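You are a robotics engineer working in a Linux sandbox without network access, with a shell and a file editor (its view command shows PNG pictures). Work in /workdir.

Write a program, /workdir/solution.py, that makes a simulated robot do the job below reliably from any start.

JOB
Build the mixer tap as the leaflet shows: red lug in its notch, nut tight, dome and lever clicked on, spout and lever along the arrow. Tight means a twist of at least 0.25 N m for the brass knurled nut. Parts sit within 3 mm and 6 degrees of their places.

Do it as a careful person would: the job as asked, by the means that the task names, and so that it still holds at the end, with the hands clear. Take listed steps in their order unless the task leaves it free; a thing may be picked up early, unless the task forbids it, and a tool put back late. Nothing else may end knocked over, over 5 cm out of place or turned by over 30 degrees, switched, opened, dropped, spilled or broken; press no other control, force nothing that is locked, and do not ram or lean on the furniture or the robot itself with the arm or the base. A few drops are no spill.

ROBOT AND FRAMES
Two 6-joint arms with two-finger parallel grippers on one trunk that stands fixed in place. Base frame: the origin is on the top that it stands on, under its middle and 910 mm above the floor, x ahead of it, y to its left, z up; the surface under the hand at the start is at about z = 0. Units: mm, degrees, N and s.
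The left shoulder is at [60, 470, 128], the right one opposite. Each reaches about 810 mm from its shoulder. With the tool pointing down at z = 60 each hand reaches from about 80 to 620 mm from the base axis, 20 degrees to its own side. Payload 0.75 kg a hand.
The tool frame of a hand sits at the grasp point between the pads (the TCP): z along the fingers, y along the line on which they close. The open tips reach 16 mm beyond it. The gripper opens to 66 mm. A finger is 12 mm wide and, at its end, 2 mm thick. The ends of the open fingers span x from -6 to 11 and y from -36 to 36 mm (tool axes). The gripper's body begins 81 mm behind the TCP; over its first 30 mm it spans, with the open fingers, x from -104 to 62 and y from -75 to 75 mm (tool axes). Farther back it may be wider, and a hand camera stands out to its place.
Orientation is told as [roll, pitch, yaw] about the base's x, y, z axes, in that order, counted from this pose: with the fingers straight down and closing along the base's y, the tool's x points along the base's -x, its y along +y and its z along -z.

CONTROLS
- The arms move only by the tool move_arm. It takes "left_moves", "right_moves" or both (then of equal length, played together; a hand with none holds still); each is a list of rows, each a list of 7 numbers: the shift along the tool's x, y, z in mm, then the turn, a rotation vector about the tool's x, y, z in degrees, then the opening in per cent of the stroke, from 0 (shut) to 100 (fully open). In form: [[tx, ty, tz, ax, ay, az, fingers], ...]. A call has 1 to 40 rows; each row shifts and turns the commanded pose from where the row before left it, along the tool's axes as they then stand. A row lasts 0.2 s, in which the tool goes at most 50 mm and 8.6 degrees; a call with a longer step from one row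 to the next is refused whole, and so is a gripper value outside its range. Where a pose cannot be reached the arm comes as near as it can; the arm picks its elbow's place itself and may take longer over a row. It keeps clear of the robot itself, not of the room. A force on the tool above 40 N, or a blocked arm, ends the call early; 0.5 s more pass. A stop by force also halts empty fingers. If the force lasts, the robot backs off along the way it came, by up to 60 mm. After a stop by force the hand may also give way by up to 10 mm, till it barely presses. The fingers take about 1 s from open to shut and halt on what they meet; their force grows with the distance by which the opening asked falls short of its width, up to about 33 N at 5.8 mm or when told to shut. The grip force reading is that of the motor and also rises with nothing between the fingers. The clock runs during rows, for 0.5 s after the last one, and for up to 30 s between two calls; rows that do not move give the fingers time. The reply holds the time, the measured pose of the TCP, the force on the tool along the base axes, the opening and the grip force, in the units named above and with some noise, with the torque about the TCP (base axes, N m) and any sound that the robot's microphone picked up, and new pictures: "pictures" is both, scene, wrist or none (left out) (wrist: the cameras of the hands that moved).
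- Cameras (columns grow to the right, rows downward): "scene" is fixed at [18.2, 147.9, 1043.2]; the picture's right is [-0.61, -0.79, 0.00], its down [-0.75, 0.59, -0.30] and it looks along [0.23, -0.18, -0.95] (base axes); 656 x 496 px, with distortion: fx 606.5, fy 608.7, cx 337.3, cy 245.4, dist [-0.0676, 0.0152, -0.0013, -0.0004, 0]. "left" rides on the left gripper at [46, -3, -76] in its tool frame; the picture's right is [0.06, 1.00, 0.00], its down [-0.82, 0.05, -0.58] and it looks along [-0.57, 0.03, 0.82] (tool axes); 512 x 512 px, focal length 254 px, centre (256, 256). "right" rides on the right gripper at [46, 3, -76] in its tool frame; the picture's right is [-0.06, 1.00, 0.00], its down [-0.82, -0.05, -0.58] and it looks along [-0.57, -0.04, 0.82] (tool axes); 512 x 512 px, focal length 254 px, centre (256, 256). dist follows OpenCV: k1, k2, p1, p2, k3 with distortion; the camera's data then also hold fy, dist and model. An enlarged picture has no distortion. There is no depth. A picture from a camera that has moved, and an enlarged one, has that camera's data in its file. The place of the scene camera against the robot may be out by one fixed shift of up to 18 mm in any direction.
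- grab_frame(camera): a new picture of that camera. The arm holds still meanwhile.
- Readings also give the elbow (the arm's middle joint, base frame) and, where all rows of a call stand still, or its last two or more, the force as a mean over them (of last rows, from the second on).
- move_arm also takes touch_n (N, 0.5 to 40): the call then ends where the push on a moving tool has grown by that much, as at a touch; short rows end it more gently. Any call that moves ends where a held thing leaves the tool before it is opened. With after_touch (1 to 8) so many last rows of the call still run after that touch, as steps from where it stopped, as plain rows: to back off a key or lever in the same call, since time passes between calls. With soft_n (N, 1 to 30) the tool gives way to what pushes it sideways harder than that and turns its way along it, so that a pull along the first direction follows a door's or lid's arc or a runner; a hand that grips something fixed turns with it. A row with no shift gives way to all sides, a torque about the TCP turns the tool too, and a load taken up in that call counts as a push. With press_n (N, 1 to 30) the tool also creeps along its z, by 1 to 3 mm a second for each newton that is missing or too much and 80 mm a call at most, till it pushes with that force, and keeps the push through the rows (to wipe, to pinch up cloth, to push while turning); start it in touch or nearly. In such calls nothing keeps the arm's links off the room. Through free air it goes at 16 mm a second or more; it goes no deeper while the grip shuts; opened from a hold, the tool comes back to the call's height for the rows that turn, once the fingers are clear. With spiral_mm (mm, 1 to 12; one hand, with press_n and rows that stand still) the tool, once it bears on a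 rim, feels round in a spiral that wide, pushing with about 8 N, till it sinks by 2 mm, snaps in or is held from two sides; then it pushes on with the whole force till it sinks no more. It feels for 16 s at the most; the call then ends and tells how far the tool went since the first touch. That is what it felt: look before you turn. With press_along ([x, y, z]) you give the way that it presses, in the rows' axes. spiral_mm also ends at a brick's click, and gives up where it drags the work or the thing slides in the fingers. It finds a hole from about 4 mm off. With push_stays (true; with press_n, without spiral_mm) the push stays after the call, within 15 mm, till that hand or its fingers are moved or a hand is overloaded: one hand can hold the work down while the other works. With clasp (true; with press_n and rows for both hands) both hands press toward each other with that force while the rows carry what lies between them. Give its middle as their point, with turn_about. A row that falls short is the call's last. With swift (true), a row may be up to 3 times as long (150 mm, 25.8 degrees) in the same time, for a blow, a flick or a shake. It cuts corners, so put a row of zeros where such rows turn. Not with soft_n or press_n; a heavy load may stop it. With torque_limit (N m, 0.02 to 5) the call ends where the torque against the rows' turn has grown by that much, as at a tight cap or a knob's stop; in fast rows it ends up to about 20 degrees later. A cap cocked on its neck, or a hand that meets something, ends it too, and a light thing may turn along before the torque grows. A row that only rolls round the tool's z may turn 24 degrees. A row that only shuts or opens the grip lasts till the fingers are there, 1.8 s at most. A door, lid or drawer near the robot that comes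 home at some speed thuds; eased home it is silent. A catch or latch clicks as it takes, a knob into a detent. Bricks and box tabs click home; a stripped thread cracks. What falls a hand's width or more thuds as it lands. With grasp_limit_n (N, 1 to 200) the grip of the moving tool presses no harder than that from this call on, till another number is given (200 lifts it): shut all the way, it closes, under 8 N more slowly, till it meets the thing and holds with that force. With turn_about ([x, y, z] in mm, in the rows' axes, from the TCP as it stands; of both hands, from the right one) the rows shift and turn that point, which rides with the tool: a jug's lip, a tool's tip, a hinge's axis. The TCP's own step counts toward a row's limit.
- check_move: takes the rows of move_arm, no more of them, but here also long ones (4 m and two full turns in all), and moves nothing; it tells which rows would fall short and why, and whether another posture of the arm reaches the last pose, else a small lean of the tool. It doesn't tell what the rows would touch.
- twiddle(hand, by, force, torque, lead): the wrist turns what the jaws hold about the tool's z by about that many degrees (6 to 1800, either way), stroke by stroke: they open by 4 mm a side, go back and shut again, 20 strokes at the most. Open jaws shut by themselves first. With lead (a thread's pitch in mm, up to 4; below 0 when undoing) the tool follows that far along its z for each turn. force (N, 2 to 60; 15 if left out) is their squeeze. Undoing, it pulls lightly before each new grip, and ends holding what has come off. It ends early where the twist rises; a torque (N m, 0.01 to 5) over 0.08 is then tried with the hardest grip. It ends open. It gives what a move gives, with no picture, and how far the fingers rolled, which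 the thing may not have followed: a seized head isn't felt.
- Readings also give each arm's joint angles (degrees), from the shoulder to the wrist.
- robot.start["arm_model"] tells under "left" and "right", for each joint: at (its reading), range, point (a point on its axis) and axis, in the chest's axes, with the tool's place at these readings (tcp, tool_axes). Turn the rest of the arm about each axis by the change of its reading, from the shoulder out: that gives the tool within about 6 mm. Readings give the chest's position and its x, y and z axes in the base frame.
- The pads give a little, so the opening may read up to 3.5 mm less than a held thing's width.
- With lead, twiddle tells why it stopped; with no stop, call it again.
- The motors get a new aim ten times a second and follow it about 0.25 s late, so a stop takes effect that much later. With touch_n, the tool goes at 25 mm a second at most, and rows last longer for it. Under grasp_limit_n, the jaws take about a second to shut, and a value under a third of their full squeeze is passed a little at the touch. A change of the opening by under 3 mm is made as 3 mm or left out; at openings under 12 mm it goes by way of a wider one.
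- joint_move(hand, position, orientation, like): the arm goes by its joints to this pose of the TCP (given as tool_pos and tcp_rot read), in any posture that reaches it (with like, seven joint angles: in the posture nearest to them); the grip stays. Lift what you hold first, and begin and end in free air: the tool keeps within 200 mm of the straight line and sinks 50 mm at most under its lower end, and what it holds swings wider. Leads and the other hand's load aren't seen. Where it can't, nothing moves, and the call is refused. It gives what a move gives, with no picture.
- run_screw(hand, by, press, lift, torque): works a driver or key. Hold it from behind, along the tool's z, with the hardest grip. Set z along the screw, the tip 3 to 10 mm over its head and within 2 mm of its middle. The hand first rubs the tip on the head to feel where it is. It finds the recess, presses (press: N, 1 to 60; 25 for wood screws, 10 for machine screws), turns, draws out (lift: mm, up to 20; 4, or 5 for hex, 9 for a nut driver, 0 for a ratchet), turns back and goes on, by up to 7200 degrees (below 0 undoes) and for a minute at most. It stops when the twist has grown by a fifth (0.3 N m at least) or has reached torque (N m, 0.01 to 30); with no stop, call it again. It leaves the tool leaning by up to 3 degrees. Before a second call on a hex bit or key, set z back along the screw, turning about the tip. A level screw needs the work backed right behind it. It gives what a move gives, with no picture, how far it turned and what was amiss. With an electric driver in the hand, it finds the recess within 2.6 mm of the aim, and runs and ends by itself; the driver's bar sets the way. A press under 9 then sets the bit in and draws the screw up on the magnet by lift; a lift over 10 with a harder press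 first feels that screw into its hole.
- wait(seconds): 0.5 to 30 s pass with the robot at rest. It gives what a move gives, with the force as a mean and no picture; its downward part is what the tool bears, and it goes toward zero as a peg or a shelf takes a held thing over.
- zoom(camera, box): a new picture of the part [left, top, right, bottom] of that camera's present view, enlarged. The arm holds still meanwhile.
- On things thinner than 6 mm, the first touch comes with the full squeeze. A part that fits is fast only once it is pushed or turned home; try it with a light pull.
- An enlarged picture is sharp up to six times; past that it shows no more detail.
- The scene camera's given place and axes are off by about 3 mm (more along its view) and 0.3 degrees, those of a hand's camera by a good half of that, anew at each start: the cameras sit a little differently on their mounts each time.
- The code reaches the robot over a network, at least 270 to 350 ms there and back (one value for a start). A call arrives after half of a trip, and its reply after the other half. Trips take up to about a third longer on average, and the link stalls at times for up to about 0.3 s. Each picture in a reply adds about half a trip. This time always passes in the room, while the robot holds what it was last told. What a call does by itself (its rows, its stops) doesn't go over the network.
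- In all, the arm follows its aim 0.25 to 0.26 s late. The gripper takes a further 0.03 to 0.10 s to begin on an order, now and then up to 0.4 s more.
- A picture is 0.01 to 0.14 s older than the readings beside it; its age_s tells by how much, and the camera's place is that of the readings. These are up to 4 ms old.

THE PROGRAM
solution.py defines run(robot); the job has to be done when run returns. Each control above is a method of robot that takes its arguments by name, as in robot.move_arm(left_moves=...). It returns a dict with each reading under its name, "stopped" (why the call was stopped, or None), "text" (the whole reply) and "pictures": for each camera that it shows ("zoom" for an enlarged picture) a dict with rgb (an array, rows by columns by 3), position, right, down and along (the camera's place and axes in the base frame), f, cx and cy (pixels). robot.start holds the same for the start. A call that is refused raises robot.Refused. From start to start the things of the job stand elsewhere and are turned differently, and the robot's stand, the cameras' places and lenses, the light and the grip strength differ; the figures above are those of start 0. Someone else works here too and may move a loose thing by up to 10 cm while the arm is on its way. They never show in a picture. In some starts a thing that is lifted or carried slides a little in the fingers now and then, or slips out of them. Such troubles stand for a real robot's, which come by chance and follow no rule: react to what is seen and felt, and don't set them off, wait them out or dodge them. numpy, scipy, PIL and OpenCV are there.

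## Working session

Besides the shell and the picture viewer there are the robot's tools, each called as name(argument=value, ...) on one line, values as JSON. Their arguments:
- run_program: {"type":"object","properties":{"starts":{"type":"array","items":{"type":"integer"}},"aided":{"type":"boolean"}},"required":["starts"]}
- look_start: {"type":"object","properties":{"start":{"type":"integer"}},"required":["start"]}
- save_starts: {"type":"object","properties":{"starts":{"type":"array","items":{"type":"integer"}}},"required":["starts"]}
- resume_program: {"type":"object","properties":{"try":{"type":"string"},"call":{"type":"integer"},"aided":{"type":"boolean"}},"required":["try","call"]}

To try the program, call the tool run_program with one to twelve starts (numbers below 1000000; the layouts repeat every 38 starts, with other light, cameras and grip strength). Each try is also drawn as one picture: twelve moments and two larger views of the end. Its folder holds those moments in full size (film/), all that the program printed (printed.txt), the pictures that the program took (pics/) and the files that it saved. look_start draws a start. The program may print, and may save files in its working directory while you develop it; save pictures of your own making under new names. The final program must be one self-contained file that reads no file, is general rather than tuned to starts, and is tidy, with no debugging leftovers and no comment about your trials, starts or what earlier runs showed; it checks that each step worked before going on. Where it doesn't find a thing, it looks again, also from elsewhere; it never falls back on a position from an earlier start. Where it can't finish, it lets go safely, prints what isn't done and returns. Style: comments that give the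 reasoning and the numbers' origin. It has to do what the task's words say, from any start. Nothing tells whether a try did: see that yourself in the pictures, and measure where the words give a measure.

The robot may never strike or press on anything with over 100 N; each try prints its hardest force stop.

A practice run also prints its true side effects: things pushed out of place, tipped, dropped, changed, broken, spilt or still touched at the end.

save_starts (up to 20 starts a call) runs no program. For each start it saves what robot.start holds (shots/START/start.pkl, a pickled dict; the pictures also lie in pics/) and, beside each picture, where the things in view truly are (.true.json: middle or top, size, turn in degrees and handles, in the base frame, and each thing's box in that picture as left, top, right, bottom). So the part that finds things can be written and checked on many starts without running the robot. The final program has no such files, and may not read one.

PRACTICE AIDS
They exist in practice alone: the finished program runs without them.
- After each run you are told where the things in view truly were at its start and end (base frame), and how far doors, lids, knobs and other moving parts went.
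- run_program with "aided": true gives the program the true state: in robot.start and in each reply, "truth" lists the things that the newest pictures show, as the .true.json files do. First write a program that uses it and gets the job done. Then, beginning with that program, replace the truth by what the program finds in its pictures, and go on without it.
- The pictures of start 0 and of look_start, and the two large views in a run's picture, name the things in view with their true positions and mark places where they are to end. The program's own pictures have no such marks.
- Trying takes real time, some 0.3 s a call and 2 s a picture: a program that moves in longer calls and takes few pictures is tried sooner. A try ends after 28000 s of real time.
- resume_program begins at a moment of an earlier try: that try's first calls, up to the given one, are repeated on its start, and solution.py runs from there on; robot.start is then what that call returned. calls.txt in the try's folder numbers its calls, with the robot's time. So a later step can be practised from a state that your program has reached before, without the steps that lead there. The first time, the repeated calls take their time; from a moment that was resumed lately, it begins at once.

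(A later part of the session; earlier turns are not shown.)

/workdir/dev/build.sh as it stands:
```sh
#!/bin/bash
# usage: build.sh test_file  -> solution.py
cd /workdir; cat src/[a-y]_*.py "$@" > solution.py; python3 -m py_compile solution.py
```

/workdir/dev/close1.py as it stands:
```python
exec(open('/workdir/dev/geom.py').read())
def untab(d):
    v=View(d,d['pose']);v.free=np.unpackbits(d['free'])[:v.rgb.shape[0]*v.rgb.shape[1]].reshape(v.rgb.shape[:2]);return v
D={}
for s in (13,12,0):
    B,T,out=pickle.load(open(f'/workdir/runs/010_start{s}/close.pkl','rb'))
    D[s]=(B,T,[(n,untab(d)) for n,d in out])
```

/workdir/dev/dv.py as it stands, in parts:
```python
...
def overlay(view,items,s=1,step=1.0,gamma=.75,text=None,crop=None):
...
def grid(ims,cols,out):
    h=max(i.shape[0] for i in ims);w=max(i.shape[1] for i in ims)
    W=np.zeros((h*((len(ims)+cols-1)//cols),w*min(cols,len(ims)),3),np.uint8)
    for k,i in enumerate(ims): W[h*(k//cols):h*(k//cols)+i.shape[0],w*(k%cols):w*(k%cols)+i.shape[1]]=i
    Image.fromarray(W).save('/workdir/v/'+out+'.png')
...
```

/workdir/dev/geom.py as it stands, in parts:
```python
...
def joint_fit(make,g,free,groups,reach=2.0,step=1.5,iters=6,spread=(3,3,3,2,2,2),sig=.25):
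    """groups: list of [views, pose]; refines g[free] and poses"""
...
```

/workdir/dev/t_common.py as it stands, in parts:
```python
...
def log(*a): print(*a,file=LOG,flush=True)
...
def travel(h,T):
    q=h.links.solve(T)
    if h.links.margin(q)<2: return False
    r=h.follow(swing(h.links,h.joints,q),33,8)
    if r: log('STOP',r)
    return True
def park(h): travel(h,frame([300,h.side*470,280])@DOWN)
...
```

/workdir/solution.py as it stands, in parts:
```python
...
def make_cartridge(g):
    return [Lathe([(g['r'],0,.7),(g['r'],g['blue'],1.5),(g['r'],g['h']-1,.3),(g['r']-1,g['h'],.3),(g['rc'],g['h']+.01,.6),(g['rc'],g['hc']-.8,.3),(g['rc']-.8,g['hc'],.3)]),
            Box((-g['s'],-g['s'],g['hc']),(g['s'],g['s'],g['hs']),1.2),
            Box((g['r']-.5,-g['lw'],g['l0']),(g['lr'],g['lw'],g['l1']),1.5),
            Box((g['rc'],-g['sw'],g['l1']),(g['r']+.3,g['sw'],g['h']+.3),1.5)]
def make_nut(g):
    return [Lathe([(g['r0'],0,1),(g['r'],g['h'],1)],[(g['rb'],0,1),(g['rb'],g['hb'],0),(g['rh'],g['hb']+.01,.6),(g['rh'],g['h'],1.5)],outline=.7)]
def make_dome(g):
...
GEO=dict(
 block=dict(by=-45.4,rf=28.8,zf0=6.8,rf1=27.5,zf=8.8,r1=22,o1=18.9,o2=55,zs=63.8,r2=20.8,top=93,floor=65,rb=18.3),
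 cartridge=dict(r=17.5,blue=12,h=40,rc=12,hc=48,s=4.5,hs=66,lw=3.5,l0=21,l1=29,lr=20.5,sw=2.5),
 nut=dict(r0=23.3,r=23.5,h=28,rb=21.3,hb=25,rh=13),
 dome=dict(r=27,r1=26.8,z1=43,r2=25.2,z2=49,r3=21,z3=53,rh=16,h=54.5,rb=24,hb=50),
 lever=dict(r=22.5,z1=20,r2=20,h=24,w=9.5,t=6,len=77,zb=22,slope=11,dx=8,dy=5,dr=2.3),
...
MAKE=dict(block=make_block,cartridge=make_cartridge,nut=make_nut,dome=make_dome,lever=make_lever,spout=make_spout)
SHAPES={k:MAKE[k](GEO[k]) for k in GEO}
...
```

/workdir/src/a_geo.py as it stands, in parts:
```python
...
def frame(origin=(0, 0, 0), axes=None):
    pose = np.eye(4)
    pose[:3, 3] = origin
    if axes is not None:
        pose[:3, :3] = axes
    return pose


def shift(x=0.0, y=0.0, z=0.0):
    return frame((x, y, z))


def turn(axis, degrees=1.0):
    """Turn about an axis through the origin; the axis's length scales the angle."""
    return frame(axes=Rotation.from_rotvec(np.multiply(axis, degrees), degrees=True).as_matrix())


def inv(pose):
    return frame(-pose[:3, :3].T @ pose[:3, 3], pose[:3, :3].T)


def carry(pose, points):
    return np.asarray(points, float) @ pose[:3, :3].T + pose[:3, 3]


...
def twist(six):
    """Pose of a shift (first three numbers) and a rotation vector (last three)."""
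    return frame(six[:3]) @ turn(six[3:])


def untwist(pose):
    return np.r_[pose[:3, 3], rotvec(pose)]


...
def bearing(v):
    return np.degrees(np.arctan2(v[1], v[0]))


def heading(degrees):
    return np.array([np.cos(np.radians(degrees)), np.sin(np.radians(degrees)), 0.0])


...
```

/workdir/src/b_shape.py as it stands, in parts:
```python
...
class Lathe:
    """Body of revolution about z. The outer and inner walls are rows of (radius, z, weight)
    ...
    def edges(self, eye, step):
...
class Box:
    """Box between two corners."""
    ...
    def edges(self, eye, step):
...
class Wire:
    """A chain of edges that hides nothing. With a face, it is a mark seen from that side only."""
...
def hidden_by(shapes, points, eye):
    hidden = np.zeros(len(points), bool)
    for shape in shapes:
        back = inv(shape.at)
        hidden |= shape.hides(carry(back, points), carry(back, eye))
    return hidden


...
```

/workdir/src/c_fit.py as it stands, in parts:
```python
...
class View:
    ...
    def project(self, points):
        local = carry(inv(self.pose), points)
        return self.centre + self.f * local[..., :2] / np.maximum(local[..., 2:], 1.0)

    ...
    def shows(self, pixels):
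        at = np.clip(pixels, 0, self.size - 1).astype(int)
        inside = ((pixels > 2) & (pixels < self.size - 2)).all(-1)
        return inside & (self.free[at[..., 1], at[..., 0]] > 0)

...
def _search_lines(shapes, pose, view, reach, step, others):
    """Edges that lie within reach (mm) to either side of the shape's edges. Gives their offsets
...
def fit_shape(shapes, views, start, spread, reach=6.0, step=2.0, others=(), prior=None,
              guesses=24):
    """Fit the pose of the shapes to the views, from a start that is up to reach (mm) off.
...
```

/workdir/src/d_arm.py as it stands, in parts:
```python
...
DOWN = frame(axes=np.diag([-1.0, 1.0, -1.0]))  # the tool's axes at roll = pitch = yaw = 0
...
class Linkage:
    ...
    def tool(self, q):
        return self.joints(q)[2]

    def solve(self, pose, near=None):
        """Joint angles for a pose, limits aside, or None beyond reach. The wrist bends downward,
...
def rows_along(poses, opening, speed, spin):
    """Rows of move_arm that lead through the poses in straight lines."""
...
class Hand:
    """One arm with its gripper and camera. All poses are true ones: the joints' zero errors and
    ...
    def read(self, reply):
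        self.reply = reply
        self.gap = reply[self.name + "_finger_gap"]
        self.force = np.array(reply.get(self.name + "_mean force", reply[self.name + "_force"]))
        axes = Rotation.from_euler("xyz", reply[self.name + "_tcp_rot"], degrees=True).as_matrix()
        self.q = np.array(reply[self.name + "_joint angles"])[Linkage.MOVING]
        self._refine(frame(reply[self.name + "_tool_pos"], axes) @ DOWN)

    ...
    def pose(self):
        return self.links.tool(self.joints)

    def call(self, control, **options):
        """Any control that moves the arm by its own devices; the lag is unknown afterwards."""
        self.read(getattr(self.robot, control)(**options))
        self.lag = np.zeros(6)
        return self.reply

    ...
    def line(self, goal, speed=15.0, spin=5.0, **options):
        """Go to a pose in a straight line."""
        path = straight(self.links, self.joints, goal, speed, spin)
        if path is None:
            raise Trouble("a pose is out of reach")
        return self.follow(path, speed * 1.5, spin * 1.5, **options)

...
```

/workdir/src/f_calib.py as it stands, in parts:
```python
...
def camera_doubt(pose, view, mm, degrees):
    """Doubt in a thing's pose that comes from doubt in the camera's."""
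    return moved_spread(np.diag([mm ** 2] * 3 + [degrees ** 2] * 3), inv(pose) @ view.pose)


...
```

View /workdir/v/o_spout.png

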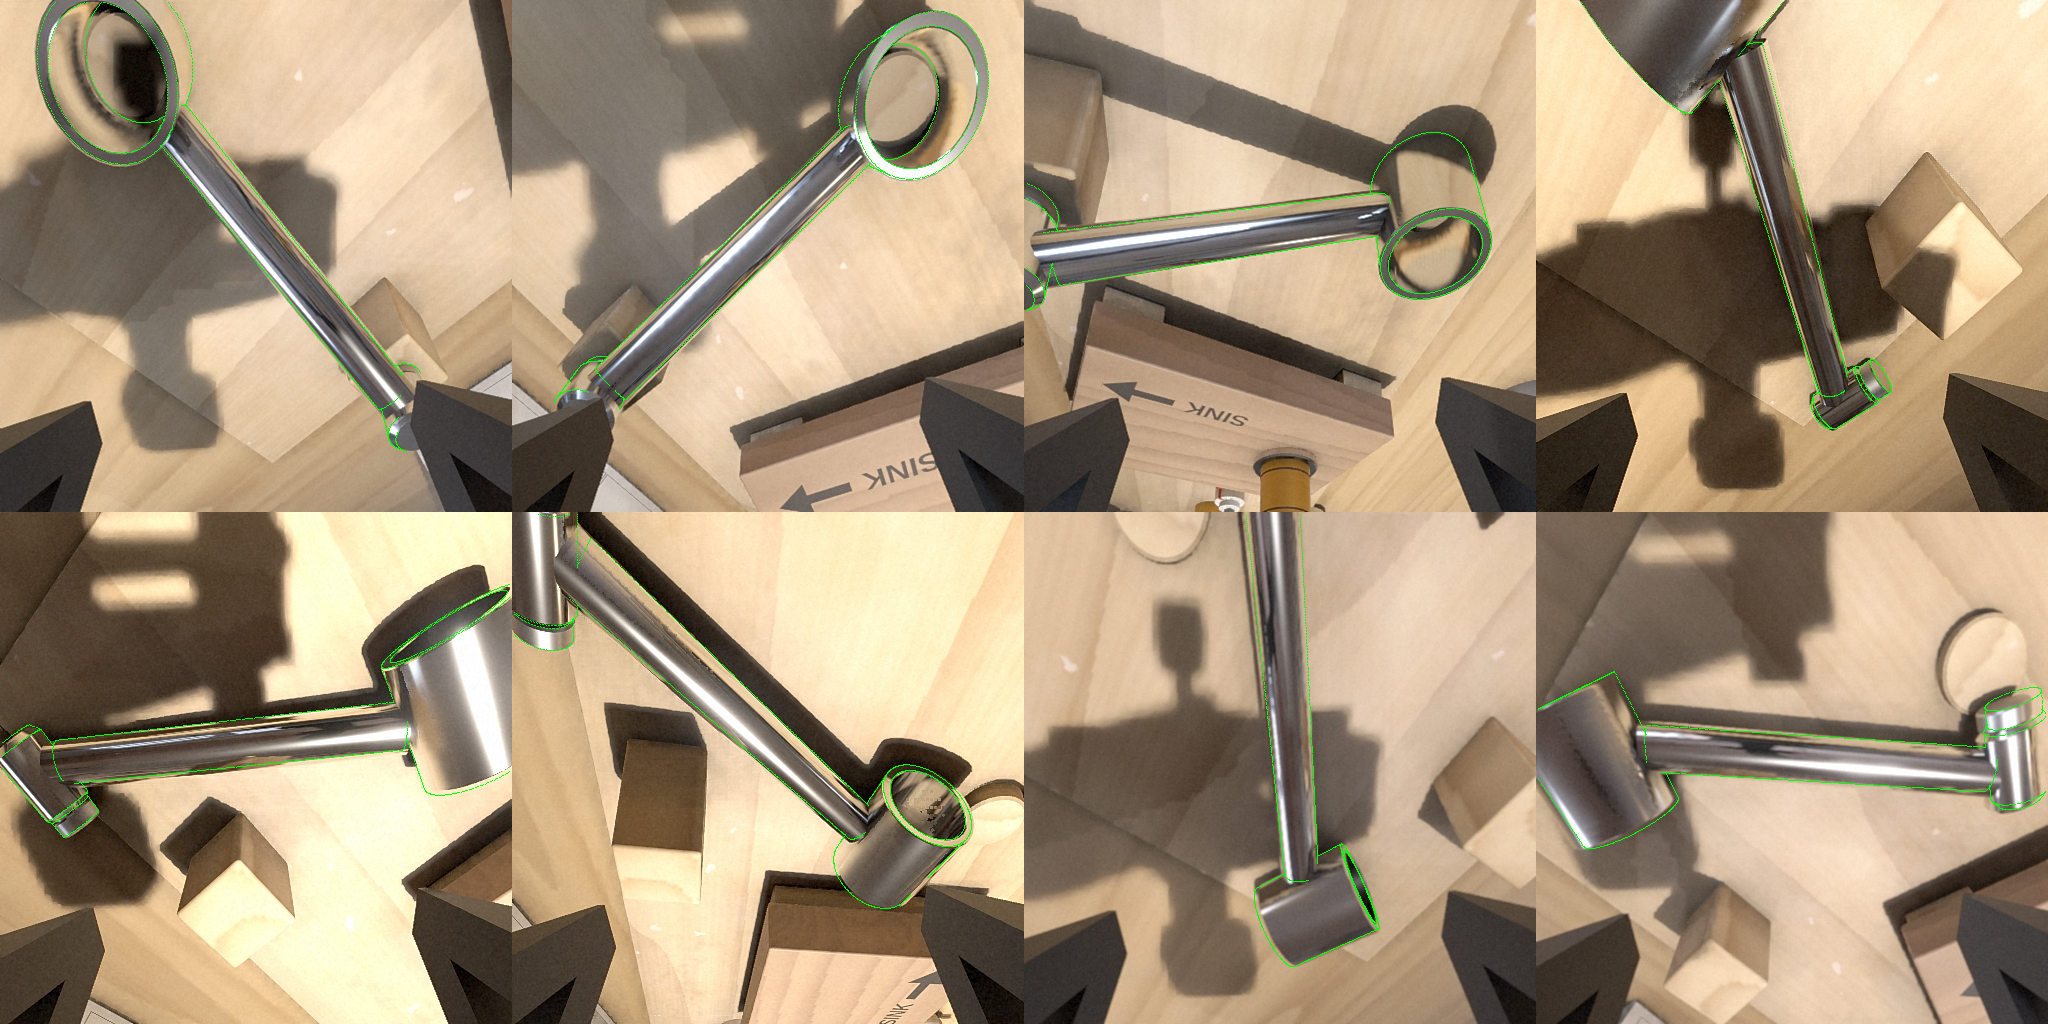

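View /workdir/v/o_cartridge.png

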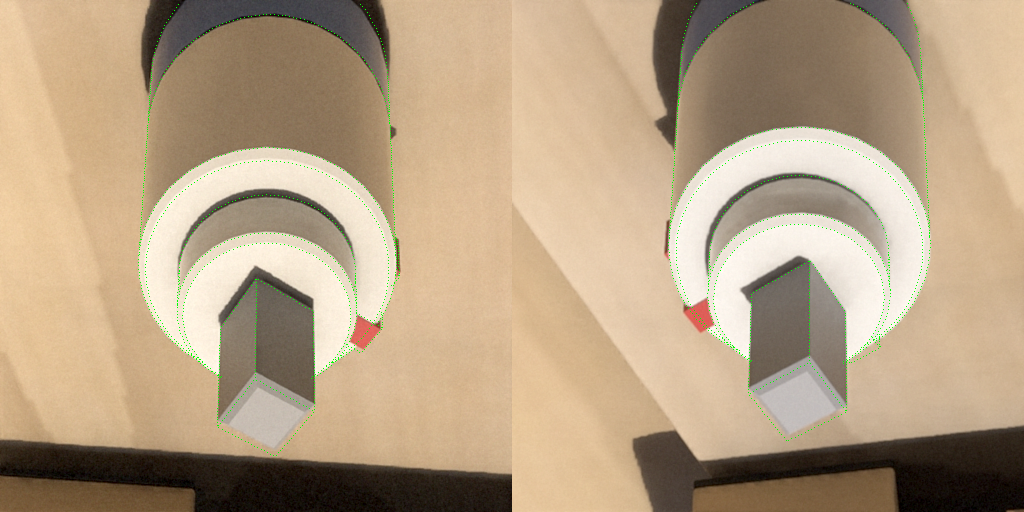

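View /workdir/v/o_dome.png

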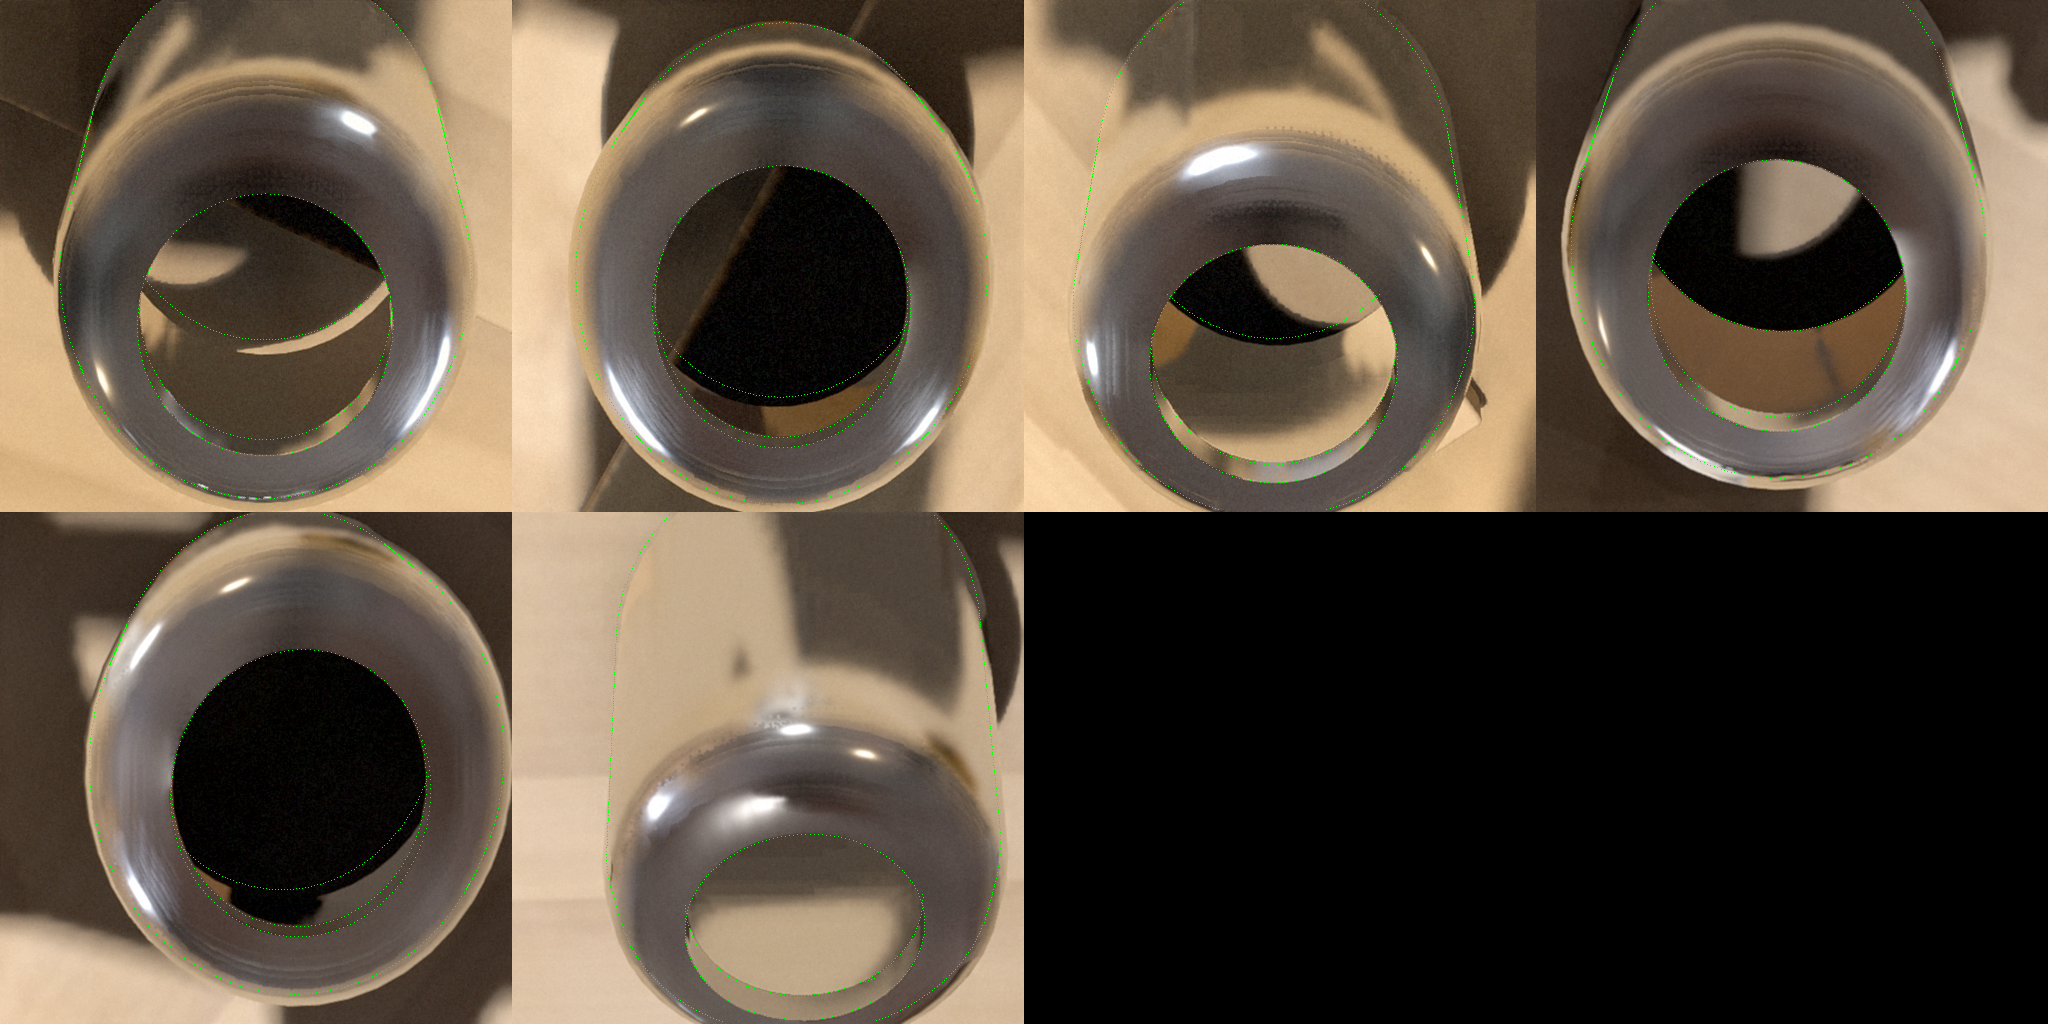

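View /workdir/v/o_nut.png

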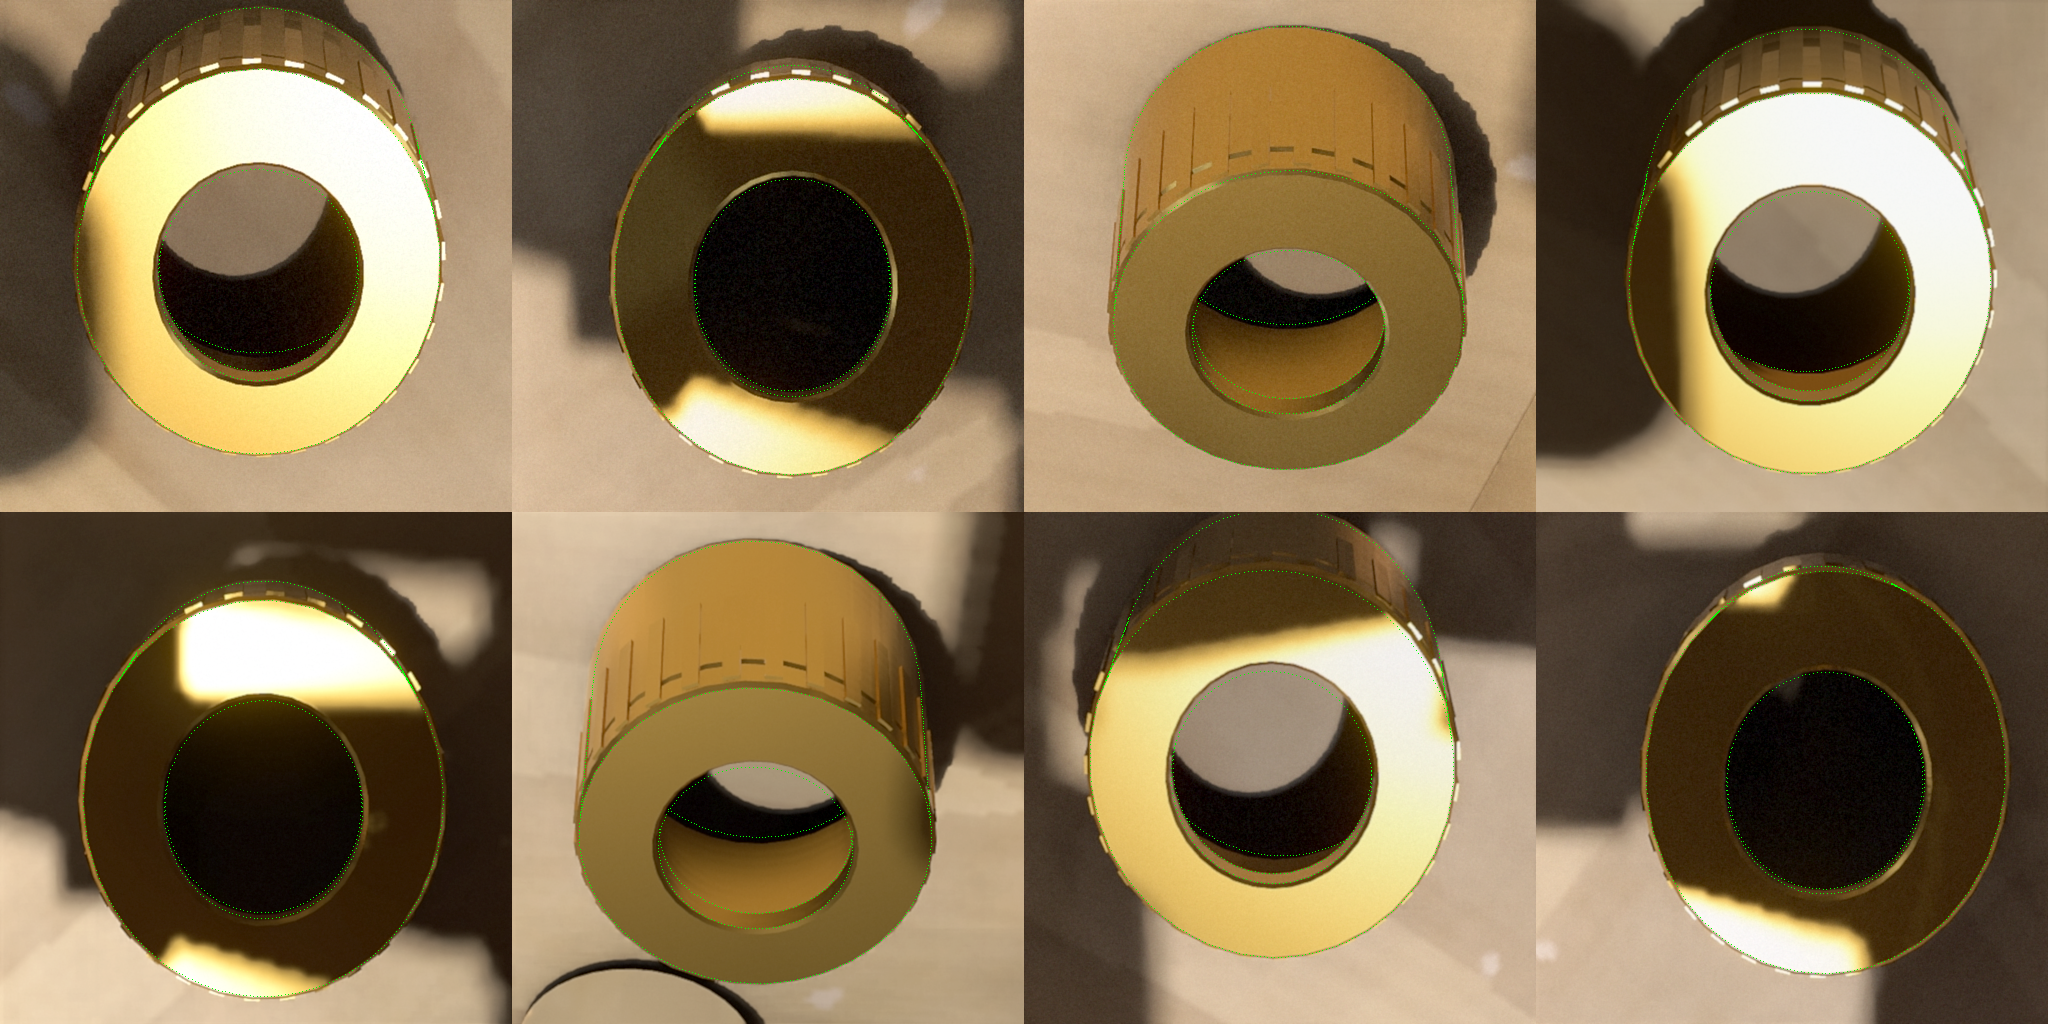

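```bash
cd /workdir; python3 - <<'EOF'
import re
s=open('src/e_parts.py').read()
s=s.replace("""Box((-g['s'],-g['s'],g['hc']),(g['s'],g['s'],g['hs']),1.2),""","""Box((-g['s'],-g['s'],g['hc']),(g['s'],g['s'],g['hs']-.8),1.2),""")
s=s.replace("""[Lathe([(g['r0'],0,1),(g['r'],g['h'],1)],[(g['rb'],0,1),(g['rb'],g['hb'],0),(g['rh'],g['hb']+.01,.6),(g['rh'],g['h'],1.5)],outline=.7)]""",
"""[Lathe([(g['r0'],0,1),(g['r'],g['h']-g['c'],.6),(g['r']-g['c'],g['h'],1)],[(g['rb'],0,1),(g['rb'],g['hb'],0),(g['rh'],g['hb']+.01,.6),(g['rh'],g['h']-g['c2'],.7),(g['rh']+g['c2'],g['h'],1)],outline=.7)]""")
s=s.replace("nut=dict(r0=23.3,r=23.5,h=28,rb=21.3,hb=25,rh=13)","nut=dict(r0=23.2,r=23.2,c=.6,c2=.5,h=28,rb=21.3,hb=25,rh=13)")
s=s.replace("dome=dict(r=27,r1=26.8,z1=43,r2=25.2,z2=49,r3=21,z3=53,rh=16,h=54.5,rb=24,hb=50)","dome=dict(r=27,r1=27,z1=45,r2=25.6,z2=50,r3=22,z3=53.5,rh=16,h=54.5,rb=25,hb=50)")
open('src/e_parts.py','w').write(s)
EOF
cat > dev/close3.py <<'EOF'
exec(open('/workdir/dev/close1.py').read())
P=pickle.load(open('/workdir/dev/closeposes.pkl','rb'))
groups={}
for name in SHAPES:
    vs=[v for s,(B,T,V) in D.items() for n,v in V if n==name]
    groups[name]=[[[v],p] for v,p in zip(vs,P[name])]
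for g in groups['cartridge'][2:]: g[1]=g[1]@turn(Z,-90)
FREE=dict(block='rf zf0 rf1 zf o1 o2 zs r2 floor rb',cartridge='blue h rc hc s hs lw l1 lr sw',nut='r0 h rb hb rh c c2',dome='r1 z1 r2 z2 r3 z3 rh rb hb',
 lever='z1 r2 h w t len zb slope dx dy dr',spout='h rb rt zt slope ra z0 z1 ro z2 ro2 x')
for name in sys.argv[1:]:
    g=dict(GEO[name]);print(name)
    joint_fit(MAKE[name],g,FREE[name].split(),groups[name],reach=2.0,iters=5)
    joint_fit(MAKE[name],g,FREE[name].split(),groups[name],reach=1.0,iters=4,sig=.15)
    grid([overlay(x[0][0],[(MAKE[name](g),x[1])],1,.5) for x in groups[name][::2 if name!='cartridge' else 1]][:8],4,'o_'+name)
EOF
(python3 dev/close3.py block cartridge nut > /tmp/a.txt &  python3 dev/close3.py dome lever spout > /tmp/b.txt; wait); cat /tmp/a.txt /tmp/b.txt
```

```text
block
score [0.47 0.55 0.64] {'rf': (29.04, 0.05), 'zf0': (7.03, 0.26), 'rf1': (27.52, 0.06), 'zf': (8.38, 0.26), 'o1': (16.63, 0.21), 'o2': (52.74, 0.15), 'zs': (63.89, 0.13), 'r2': (21.05, 0.03), 'floor': (64.09, 0.15), 'rb': (18.97, 0.04)}
score [0.51 0.59 0.67] {'rf': (29.02, 0.03), 'zf0': (7.27, 0.18), 'rf1': (27.44, 0.04), 'zf': (8.6, 0.17), 'o1': (16.63, 0.14), 'o2': (52.76, 0.1), 'zs': (63.95, 0.09), 'r2': (21.03, 0.02), 'floor': (64.22, 0.1), 'rb': (18.97, 0.02)}
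cartridge
score [0.58 0.61 0.62] {'blue': (12.12, 0.48), 'h': (40.44, 0.56), 'rc': (11.98, 0.1), 'hc': (48.56, 0.6), 's': (4.5, 0.06), 'hs': (66.61, 0.67), 'lw': (3.36, 0.3), 'l1': (28.06, 0.72), 'lr': (20.88, 0.22), 'sw': (2.04, 0.22)}
score [0.59 0.62 0.63] {'blue': (12.05, 0.33), 'h': (40.28, 0.4), 'rc': (11.95, 0.06), 'hc': (48.32, 0.44), 's': (4.5, 0.04), 'hs': (66.37, 0.49), 'lw': (3.35, 0.19), 'l1': (28.0, 0.44), 'lr': (20.85, 0.14), 'sw': (2.02, 0.14)}
nut
score [0.5  0.6  0.65] {'r0': (23.23, 0.08), 'h': (26.3, 0.17), 'rb': (21.07, 0.11), 'hb': (26.22, 0.2), 'rh': (13.06, 0.04), 'c': (-0.05, 0.04), 'c2': (0.01, 0.04)}
score [0.47 0.64 0.73] {'r0': (23.14, 0.05), 'h': (25.97, 0.11), 'rb': (20.86, 0.07), 'hb': (26.22, 0.16), 'rh': (13.06, 0.04), 'c': (0.0, 0.03), 'c2': (-0.13, 0.05)}
dome
score [0.52 0.65 0.73] {'r1': (26.95, 0.14), 'z1': (44.79, 0.9), 'r2': (26.57, 0.32), 'z2': (47.23, 0.7), 'r3': (23.01, 1.08), 'z3': (52.57, 1.23), 'rh': (15.66, 0.07), 'rb': (25.05, 0.23), 'hb': (49.48, 0.15)}
score [0.52 0.65 0.73] {'r1': (26.96, 0.1), 'z1': (44.01, 1.47), 'r2': (26.66, 0.16), 'z2': (46.85, 0.4), 'r3': (22.98, 0.62), 'z3': (52.55, 0.73), 'rh': (15.62, 0.05), 'rb': (24.93, 0.17), 'hb': (49.5, 0.1)}
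lever
score [0.43 0.51 0.57] {'z1': (18.0, 0.23), 'r2': (19.58, 0.05), 'h': (21.39, 0.23), 'w': (9.07, 0.03), 't': (4.82, 0.13), 'len': (77.28, 0.21), 'zb': (19.03, 0.26), 'slope': (12.34, 0.29), 'dx': (8.06, 0.08), 'dy': (5.03, 0.06), 'dr': (2.35, 0.05)}
score [0.47 0.54 0.6 ] {'z1': (17.29, 0.15), 'r2': (19.51, 0.03), 'h': (20.47, 0.15), 'w': (9.09, 0.02), 't': (4.76, 0.09), 'len': (76.72, 0.15), 'zb': (18.17, 0.18), 'slope': (12.21, 0.21), 'dx': (8.0, 0.05), 'dy': (5.01, 0.04), 'dr': (2.34, 0.03)}
spout
score [0.4  0.47 0.57] {'h': (54.36, 0.15), 'rb': (22.13, 0.05), 'rt': (9.56, 0.03), 'zt': (29.01, 0.12), 'slope': (25.06, 0.09), 'ra': (11.1, 0.13), 'z0': (70.65, 0.22), 'z1': (78.41, 0.24), 'ro': (12.57, 0.1), 'z2': (112.89, 0.22), 'ro2': (9.75, 0.27), 'x': (182.04, 0.39)}
score [0.39 0.47 0.58] {'h': (54.27, 0.13), 'rb': (22.1, 0.04), 'rt': (9.56, 0.03), 'zt': (29.01, 0.1), 'slope': (25.11, 0.08), 'ra': (11.17, 0.11), 'z0': (70.81, 0.19), 'z1': (78.41, 0.21), 'ro': (12.53, 0.08), 'z2': (112.88, 0.18), 'ro2': (9.75, 0.23), 'x': (181.65, 0.33)}
```

```bash
cd /workdir; cat > dev/close4.py <<'EOF'
exec(open('/workdir/dev/close1.py').read())
P=pickle.load(open('/workdir/dev/closeposes.pkl','rb'))
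def bundle(make,g,free,sets,reach,iters,sig,step=1.5):
    # sets: [views, pose, [per view twist of the pose]]
    n=len(free)
    for it in range(iters):
        sh=make(g);per=[make({**g,k:g[k]+1e-4}) for k in free]
        def raw(sh,eye):
            f=[(carry(s.at,p),t@s.at[:3,:3].T,w) for s in sh for p,t,w in s.edges(carry(inv(s.at),eye),step)]
            return [np.concatenate(x) for x in zip(*f)]
        N=n+sum(6+6*len(s[0]) for s in sets);H=np.zeros((N,N));b=np.zeros(N);H[:n,:n]=np.eye(n)/3.**2;o=n;idx=[];sc=[]
        for S in sets:
            c=slice(o,o+6);o+=6;H[c,c]+=np.eye(6)/5.**2;ii=[]
            for k,v in enumerate(S[0]):
                e=slice(o,o+6);o+=6;ii.append(e);pose=S[2][k]
                W=np.linalg.inv(camera_doubt(pose,v,.6,.3));d=untwist(inv(S[1])@pose)
                H[e,e]+=W;H[c,c]+=W;H[c,e]-=W;H[e,c]-=W;b[e]-=W@d;b[c]+=W@d
                L=_search_lines(sh,pose,v,reach,step,())
                if L is None: continue
                eye=carry(inv(pose),v.pose[:3,3]);Pp,Dd,w=raw(sh,eye)
                keep=w>0;keep[keep]=~hidden_by(sh,Pp[keep],eye);cam=inv(pose)@v.pose
                keep&=v.shows(v.project(carry(pose,Pp)))&((Pp-eye)@cam[:3,2]>20)
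                off,st,wt,mv,px=L;Jg=[]
                for q in per:
                    P2=raw(q,eye)[0]
                    Jg.append(((P2-Pp)[keep]*mv[:,:3]).sum(1)/1e-4 if P2.shape==Pp.shape else np.zeros(keep.sum()))
                s=np.hypot(max(sig,reach/2*0.7**it),.45*px)
                like=st*np.exp(-.5*(off/s[:,None])**2);tot=like.sum(1);sc.append(like.max(1)@wt/wt.sum())
                J=np.zeros((len(s),N));J[:,e]=mv;J[:,:n]=np.array(Jg).T
                Wt=wt*tot/(tot+.3)/s**2*step/12;H+=(J.T*Wt)@J;b+=(J.T*Wt)@((like*off).sum(1)/(tot+1e-9))
            idx.append((c,ii))
        d=np.linalg.solve(H,b)
        for k,x in zip(free,d): g[k]+=x
        for S,(c,ii) in zip(sets,idx):
            S[1]=S[1]@twist(d[c]);S[2]=[p@twist(d[e]) for p,e in zip(S[2],ii)]
    print('score',np.round(np.percentile(sc,[5,50,95]),2),{k:(round(float(g[k]),2),round(float(s),2)) for k,s in zip(free,np.sqrt(np.diag(np.linalg.inv(H))))})
    print('   z',[round(S[1][2,3],1) for S in sets])
GEO['block'].update(rf=29,zf0=7.2,rf1=27.5,zf=8.6,o1=16.6,o2=52.8,zs=64,r2=21,floor=64.2,rb=19)
GEO['lever'].update(z1=21,r2=19.5,h=24,w=9.1,t=4.8,len=76.7,zb=21.8,slope=12.2)
GEO['spout'].update(h=55,rb=22.3,zt=29.5,slope=25,x=184,ro=12.6,ra=11.2,z2=113,ro2=9.7)
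GEO['dome'].update(z1=44,r2=26.6,z2=47,r3=23,z3=52.6,rh=15.7,hb=49.5)
FREE=dict(block='rf zf0 rf1 zf r1 o1 o2 zs r2 floor rb',cartridge='r blue h rc hc s lw l1 lr sw',nut='r r0 rb hb rh',dome='r r1 r2 z2 r3 z3 rh rb hb',
 lever='r z1 r2 w t len zb slope dx dy dr',spout='r h rb rt zt slope ra z0 z1 ro z2 ro2 z3 x')
for name in sys.argv[1:]:
    sets=[];k=0
    for s,(B,T,V) in D.items():
        vs=[v for n,v in V if n==name]
        if not vs: continue
        ps=P[name][k:k+len(vs)];k+=len(vs)
        if name=='cartridge' and s==0: ps=[p@turn(Z,-90) for p in ps]
        f=fit_shape(MAKE[name](GEO[name]),vs,ps[0],(3,3,3,2,2,2),reach=3)
        sets.append([vs,f.pose,[fit_shape(MAKE[name](GEO[name]),[v],f.pose,camera_doubt(f.pose,v,.8,.4),reach=2.5).pose for v in vs]])
    g=dict(GEO[name]);print(name)
    bundle(MAKE[name],g,FREE[name].split(),sets,1.5,8,.25)
    bundle(MAKE[name],g,FREE[name].split(),sets,.8,8,.15)
    grid([overlay(v,[(MAKE[name](g),p)],1,.5) for S in sets for v,p in zip(S[0],S[2])][::2 if name!='cartridge' else 1][:8],4,'o_'+name)
EOF
(python3 dev/close4.py block cartridge nut > /tmp/a.txt &  python3 dev/close4.py dome lever spout > /tmp/b.txt; wait); cat /tmp/a.txt /tmp/b.txt
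```

```text
block
score [0.57 0.63 0.7 ] {'rf': (29.01, 0.06), 'zf0': (7.17, 0.29), 'rf1': (27.46, 0.06), 'zf': (8.61, 0.25), 'r1': (22.02, 0.04), 'o1': (16.9, 0.21), 'o2': (52.84, 0.14), 'zs': (63.95, 0.13), 'r2': (21.04, 0.04), 'floor': (64.15, 0.15), 'rb': (18.96, 0.04)}
   z [np.float64(66.0), np.float64(66.9), np.float64(67.2)]
score [0.5  0.57 0.65] {'rf': (29.04, 0.05), 'zf0': (7.18, 0.21), 'rf1': (27.47, 0.05), 'zf': (8.58, 0.19), 'r1': (22.06, 0.03), 'o1': (16.6, 0.16), 'o2': (52.77, 0.1), 'zs': (63.97, 0.09), 'r2': (21.05, 0.03), 'floor': (64.2, 0.11), 'rb': (18.99, 0.03)}
   z [np.float64(65.9), np.float64(66.9), np.float64(67.1)]
cartridge
score [0.62 0.64 0.67] {'r': (17.63, 0.12), 'blue': (11.89, 0.38), 'h': (40.01, 0.24), 'rc': (12.11, 0.11), 'hc': (48.02, 0.24), 's': (4.55, 0.07), 'lw': (3.39, 0.29), 'l1': (27.83, 0.53), 'lr': (20.96, 0.22), 'sw': (2.06, 0.22)}
   z [np.float64(8.1), np.float64(8.7)]
score [0.58 0.6  0.62] {'r': (17.65, 0.09), 'blue': (12.0, 0.27), 'h': (39.95, 0.17), 'rc': (12.1, 0.08), 'hc': (48.0, 0.16), 's': (4.55, 0.04), 'lw': (3.46, 0.19), 'l1': (27.74, 0.36), 'lr': (21.0, 0.16), 'sw': (2.05, 0.14)}
   z [np.float64(7.9), np.float64(8.5)]
nut
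score [0.72 0.76 0.81] {'r': (24.36, 0.05), 'r0': (24.14, 0.08), 'rb': (21.92, 0.07), 'hb': (24.56, 0.14), 'rh': (13.42, 0.04)}
   z [np.float64(8.2), np.float64(9.9), np.float64(8.8)]
score [0.65 0.7  0.75] {'r': (24.37, 0.04), 'r0': (24.22, 0.07), 'rb': (21.88, 0.05), 'hb': (24.48, 0.09), 'rh': (13.47, 0.03)}
   z [np.float64(7.7), np.float64(9.4), np.float64(8.4)]
dome
score [0.53 0.66 0.75] {'r': (27.57, 0.13), 'r1': (27.5, 0.12), 'r2': (27.26, 0.22), 'z2': (46.31, 0.58), 'r3': (23.59, 0.66), 'z3': (52.56, 0.83), 'rh': (15.99, 0.05), 'rb': (25.32, 0.11), 'hb': (49.48, 0.15)}
   z [np.float64(9.4), np.float64(9.8), np.float64(9.6)]
score [0.49 0.61 0.72] {'r': (27.6, 0.11), 'r1': (27.56, 0.09), 'r2': (27.4, 0.15), 'z2': (46.08, 0.39), 'r3': (23.54, 0.47), 'z3': (52.61, 0.58), 'rh': (16.0, 0.04), 'rb': (25.3, 0.08), 'hb': (49.46, 0.1)}
   z [np.float64(9.2), np.float64(9.8), np.float64(9.5)]
lever
score [0.5  0.55 0.63] {'r': (22.44, 0.06), 'z1': (20.75, 0.1), 'r2': (19.49, 0.06), 'w': (9.05, 0.03), 't': (5.05, 0.12), 'len': (76.49, 0.24), 'zb': (22.05, 0.16), 'slope': (12.35, 0.26), 'dx': (7.99, 0.08), 'dy': (5.01, 0.06), 'dr': (2.34, 0.05)}
   z [np.float64(7.6), np.float64(9.1), np.float64(8.0)]
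score [0.44 0.51 0.57] {'r': (22.46, 0.05), 'z1': (20.85, 0.07), 'r2': (19.47, 0.05), 'w': (9.03, 0.03), 't': (5.23, 0.09), 'len': (76.39, 0.22), 'zb': (22.27, 0.12), 'slope': (12.14, 0.19), 'dx': (7.98, 0.06), 'dy': (5.01, 0.04), 'dr': (2.33, 0.03)}
   z [np.float64(7.6), np.float64(9.3), np.float64(8.1)]
spout
score [0.34 0.49 0.61] {'r': (27.16, 0.07), 'h': (54.02, 0.15), 'rb': (22.7, 0.06), 'rt': (9.68, 0.03), 'zt': (28.36, 0.12), 'slope': (24.83, 0.11), 'ra': (11.42, 0.12), 'z0': (69.55, 0.38), 'z1': (77.18, 0.39), 'ro': (12.72, 0.09), 'z2': (112.81, 0.41), 'ro2': (9.64, 0.26), 'z3': (115.73, 0.41), 'x': (185.2, 0.4)}
   z [np.float64(10.3), np.float64(37.6), np.float64(37.2)]
score [0.34 0.43 0.56] {'r': (27.21, 0.06), 'h': (53.92, 0.13), 'rb': (22.71, 0.06), 'rt': (9.7, 0.03), 'zt': (28.25, 0.11), 'slope': (24.85, 0.1), 'ra': (11.45, 0.11), 'z0': (69.34, 0.33), 'z1': (77.16, 0.34), 'ro': (12.67, 0.08), 'z2': (112.62, 0.36), 'ro2': (9.55, 0.22), 'z3': (115.62, 0.36), 'x': (185.3, 0.37)}
   z [np.float64(10.2), np.float64(37.7), np.float64(37.2)]
```

```bash
cd /workdir; cat > src/e_parts.py <<'EOF'
# ---------------------------------------------------------------------------------------------
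# The parts, as measured in enlarged pictures from several sides. Each has its origin in the
# middle of its underside and its z along the tap's axis; arrow, spout and blade point along x.
# ---------------------------------------------------------------------------------------------
def dot(x, y, z, radius):
    return Wire([(x, y, z) + radius * heading(a) for a in range(0, 361, 45)], 2.0, face=Z)


ARROW = [(x, y - 45.4, 0) for x, y in ((115.5, -3.8), (145, -3.8), (145, -13.7), (165.5, 0),
                                       (145, 13.7), (145, 3.8), (115.5, 3.8), (115.5, -3.8))]
TUBE = shift(26, 0, 28.3) @ turn(Y, 90 - 24.9)  # the spout's tube runs along this z
SHAPES = {
    # The block's origin is on its top, under the brass body; the notch looks along -y.
    "block": [Box((-60, -80, -36.5), (180, 80, 0)), Wire(ARROW, 1.5, face=Z),
              Lathe([(29, 0, .5), (29, 7.2, .7), (27.5, 8.6, .5), (22, 8.61, .5)]),
              Lathe([(22, 8.6, 0), (22, 16.6, .8), (22, 52.8, .8), (22, 64, .3), (21, 65, .5),
                     (21, 92.2, .7), (20.2, 93, .3)],
                    [(0, 8.6, 0), (0, 64.2, 0), (19, 64.21, .5), (19, 93, 1)])],
    "spout": [Lathe([(27.2, 0, 1), (27.2, 54, 1)], [(22.7, 0, 1.2), (22.7, 54, 1.2)], outline=.7),
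              Lathe([(9.7, 0, 0), (9.7, 162, 0)], at=TUBE, outline=.7),
              Lathe([(11.4, 69.5, .8), (11.4, 77.2, .4), (12.7, 79.2, .4), (12.7, 112.7, .8),
                     (9.6, 115.7, .8)], at=shift(185.3), outline=.7)],
    # Barrel with its blue foot, collar, square stem, red lug and the red stripe over it.
    "cartridge": [Lathe([(17.6, 0, .7), (17.6, 12, 1.5), (17.6, 39, .3), (16.6, 40, .3)]),
                  Lathe([(12.1, 40, .6), (12.1, 47.2, .3), (11.3, 48, .3)]),
                  Box((-4.5, -4.5, 48), (4.5, 4.5, 65.2), 1.2),
                  Box((-3.5, -21, 21.5), (3.5, -17, 27.8), 1.5),
                  Box((-2, -17.9, 27.8), (2, -12, 40.3), 1.5)],
    "nut": [Lathe([(24.2, 0, 1), (24.35, 27.4, .6), (23.75, 28, 1)],
                  [(21.9, 0, 1), (21.9, 24.5, 0), (13.45, 24.51, .6), (13.45, 27.5, .7),
                   (13.95, 28, 1)], outline=.7)],
    "dome": [Lathe([(27.6, 0, .7), (27.5, 44, 0), (27.3, 46.2, 0), (23.5, 52.6, 0), (16.01, 54.5, 0)],
                   [(25.3, 0, 1), (25.3, 41.5, 0), (16, 49.5, .6), (16, 54.5, 1.5)], outline=.7)],
    "lever": [Lathe([(22.5, 0, .7), (22.5, 20.9, 1), (19.5, 24, .6)], outline=.4),
              Box((0, -9, -5.2), (76.4, 9, 0), at=shift(22, 0, 22.2) @ turn(Y, -12.1)),
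              dot(8, 5, 24, 2.35), dot(8, -5, 24, 2.35)],
}
BLOCK_TOP = 66.0


EOF
cat > dev/t_settle.py <<'EOF'
def uni(h,goal,n=4):
    q=h.links.solve(goal,h.joints)
    up=h.links.solve(shift(z=5)@goal,q)-q
    back=np.where(up>=0,1,-1)*2.6*h.DRAG
    out=[]
    for i in range(n):
        a=h.links.tool(h.q);c=h.links.tool(q-h.zero);b=h.links.tool(q-h.zero+back)
        h.call('move_arm',**{h.name+'_moves':rows_along([a,b],100,20,5)+[[0.]*6+[100]]+rows_along([b,c],100,5,2)+[[0.]*6+[100]]*2})
        out.append(h.joints-q);log('  uni',h.joints-q,untwist(inv(goal)@h.pose))
def ada(h,goal,k,n=6):
    q=h.links.solve(goal,h.joints);d=np.sign(h.lag)
    for i in range(n):
        e=q-h.joints;need=np.abs(e)>0.04;s=np.sign(e)
        cmd=need*(e+(s!=d)*s*2*k*h.DRAG);d=np.where(need,s,d);q0=h.q
        h.call('move_arm',**{h.name+'_moves':rows_along([h.links.tool(h.q),h.links.tool(h.q+cmd)],100,5,2)+[[0.]*6+[100]]*2})
        log('  ada',k,'cmd',cmd,'moved',h.q-q0,untwist(inv(goal)@h.pose))
def run(robot):
    H=[Hand(robot,'left'),Hand(robot,'right')]
    for h in H: park(h)
    rng=np.random.default_rng(0)
    for h in H:
        log(h.links.hand,h.links.upper,h.links.fore,h.links.limits)
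        for p in([250,h.side*40,240],[260,h.side*250,150],[200,h.side*-20,240]):
            goal=frame(p)@turn(Z,bearing(p-h.links.shoulder))@turn(Y,-15)@DOWN
            for m in('uni',.5,.8):
                travel(h,shift(*rng.uniform(-20,20,2),30)@goal);h.line(goal);log('line',untwist(inv(goal)@h.pose))
                if m=='uni':
                    uni(h,goal)
                    a=h.pose;b=shift(z=-30)@a
                    h.call('move_arm',**{h.name+'_moves':rows_along([a,b],100,5,2)+[[0.]*6+[100]]*2});log('  down',untwist(inv(b)@h.pose))
                    h.call('wait',seconds=5);log('  wait',untwist(inv(b)@h.pose))
                else: ada(h,goal,m)
        park(h)
EOF
dev/build.sh dev/t_common.py dev/t_settle.py
```

```text
(no output)
```

run_program(starts=[13])

```text
start 13: the program ran to its end; ended at 304 s after 148 calls; force stops 0; side effects: none; picture: runs/011_start13/film.png
truly, at the start (base frame, mm): tap body block middle [297.0, 7.0, 84.0], turned -18.0 degrees; tap cartridge middle [281.0, 172.0, 42.0], turned 44.0 degrees; swivel spout middle [289.0, -200.0, 67.0], turned -2.0 degrees; brass knurled nut middle [297.0, 290.0, 23.0], turned -3.0 degrees; chrome dome cover middle [163.0, 291.0, 36.0], turned 82.0 degrees; tap lever middle [437.0, 307.0, 28.0], turned -64.0 degrees; tap parts board middle [291.0, 0.0, 40.0], turned -92.0 degrees; tap leaflet middle [589.0, -48.0, 133.0], turned -93.0 degrees
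truly, at the end (base frame, mm): tap body block middle [297.0, 7.0, 84.0], turned -18.0 degrees; tap cartridge middle [281.0, 172.0, 42.0], turned 44.0 degrees; swivel spout middle [289.0, -200.0, 67.0], turned -2.0 degrees; brass knurled nut middle [297.0, 290.0, 23.0], turned -3.0 degrees; chrome dome cover middle [163.0, 291.0, 36.0], turned 82.0 degrees; tap lever middle [437.0, 307.0, 28.0], turned -64.0 degrees
```

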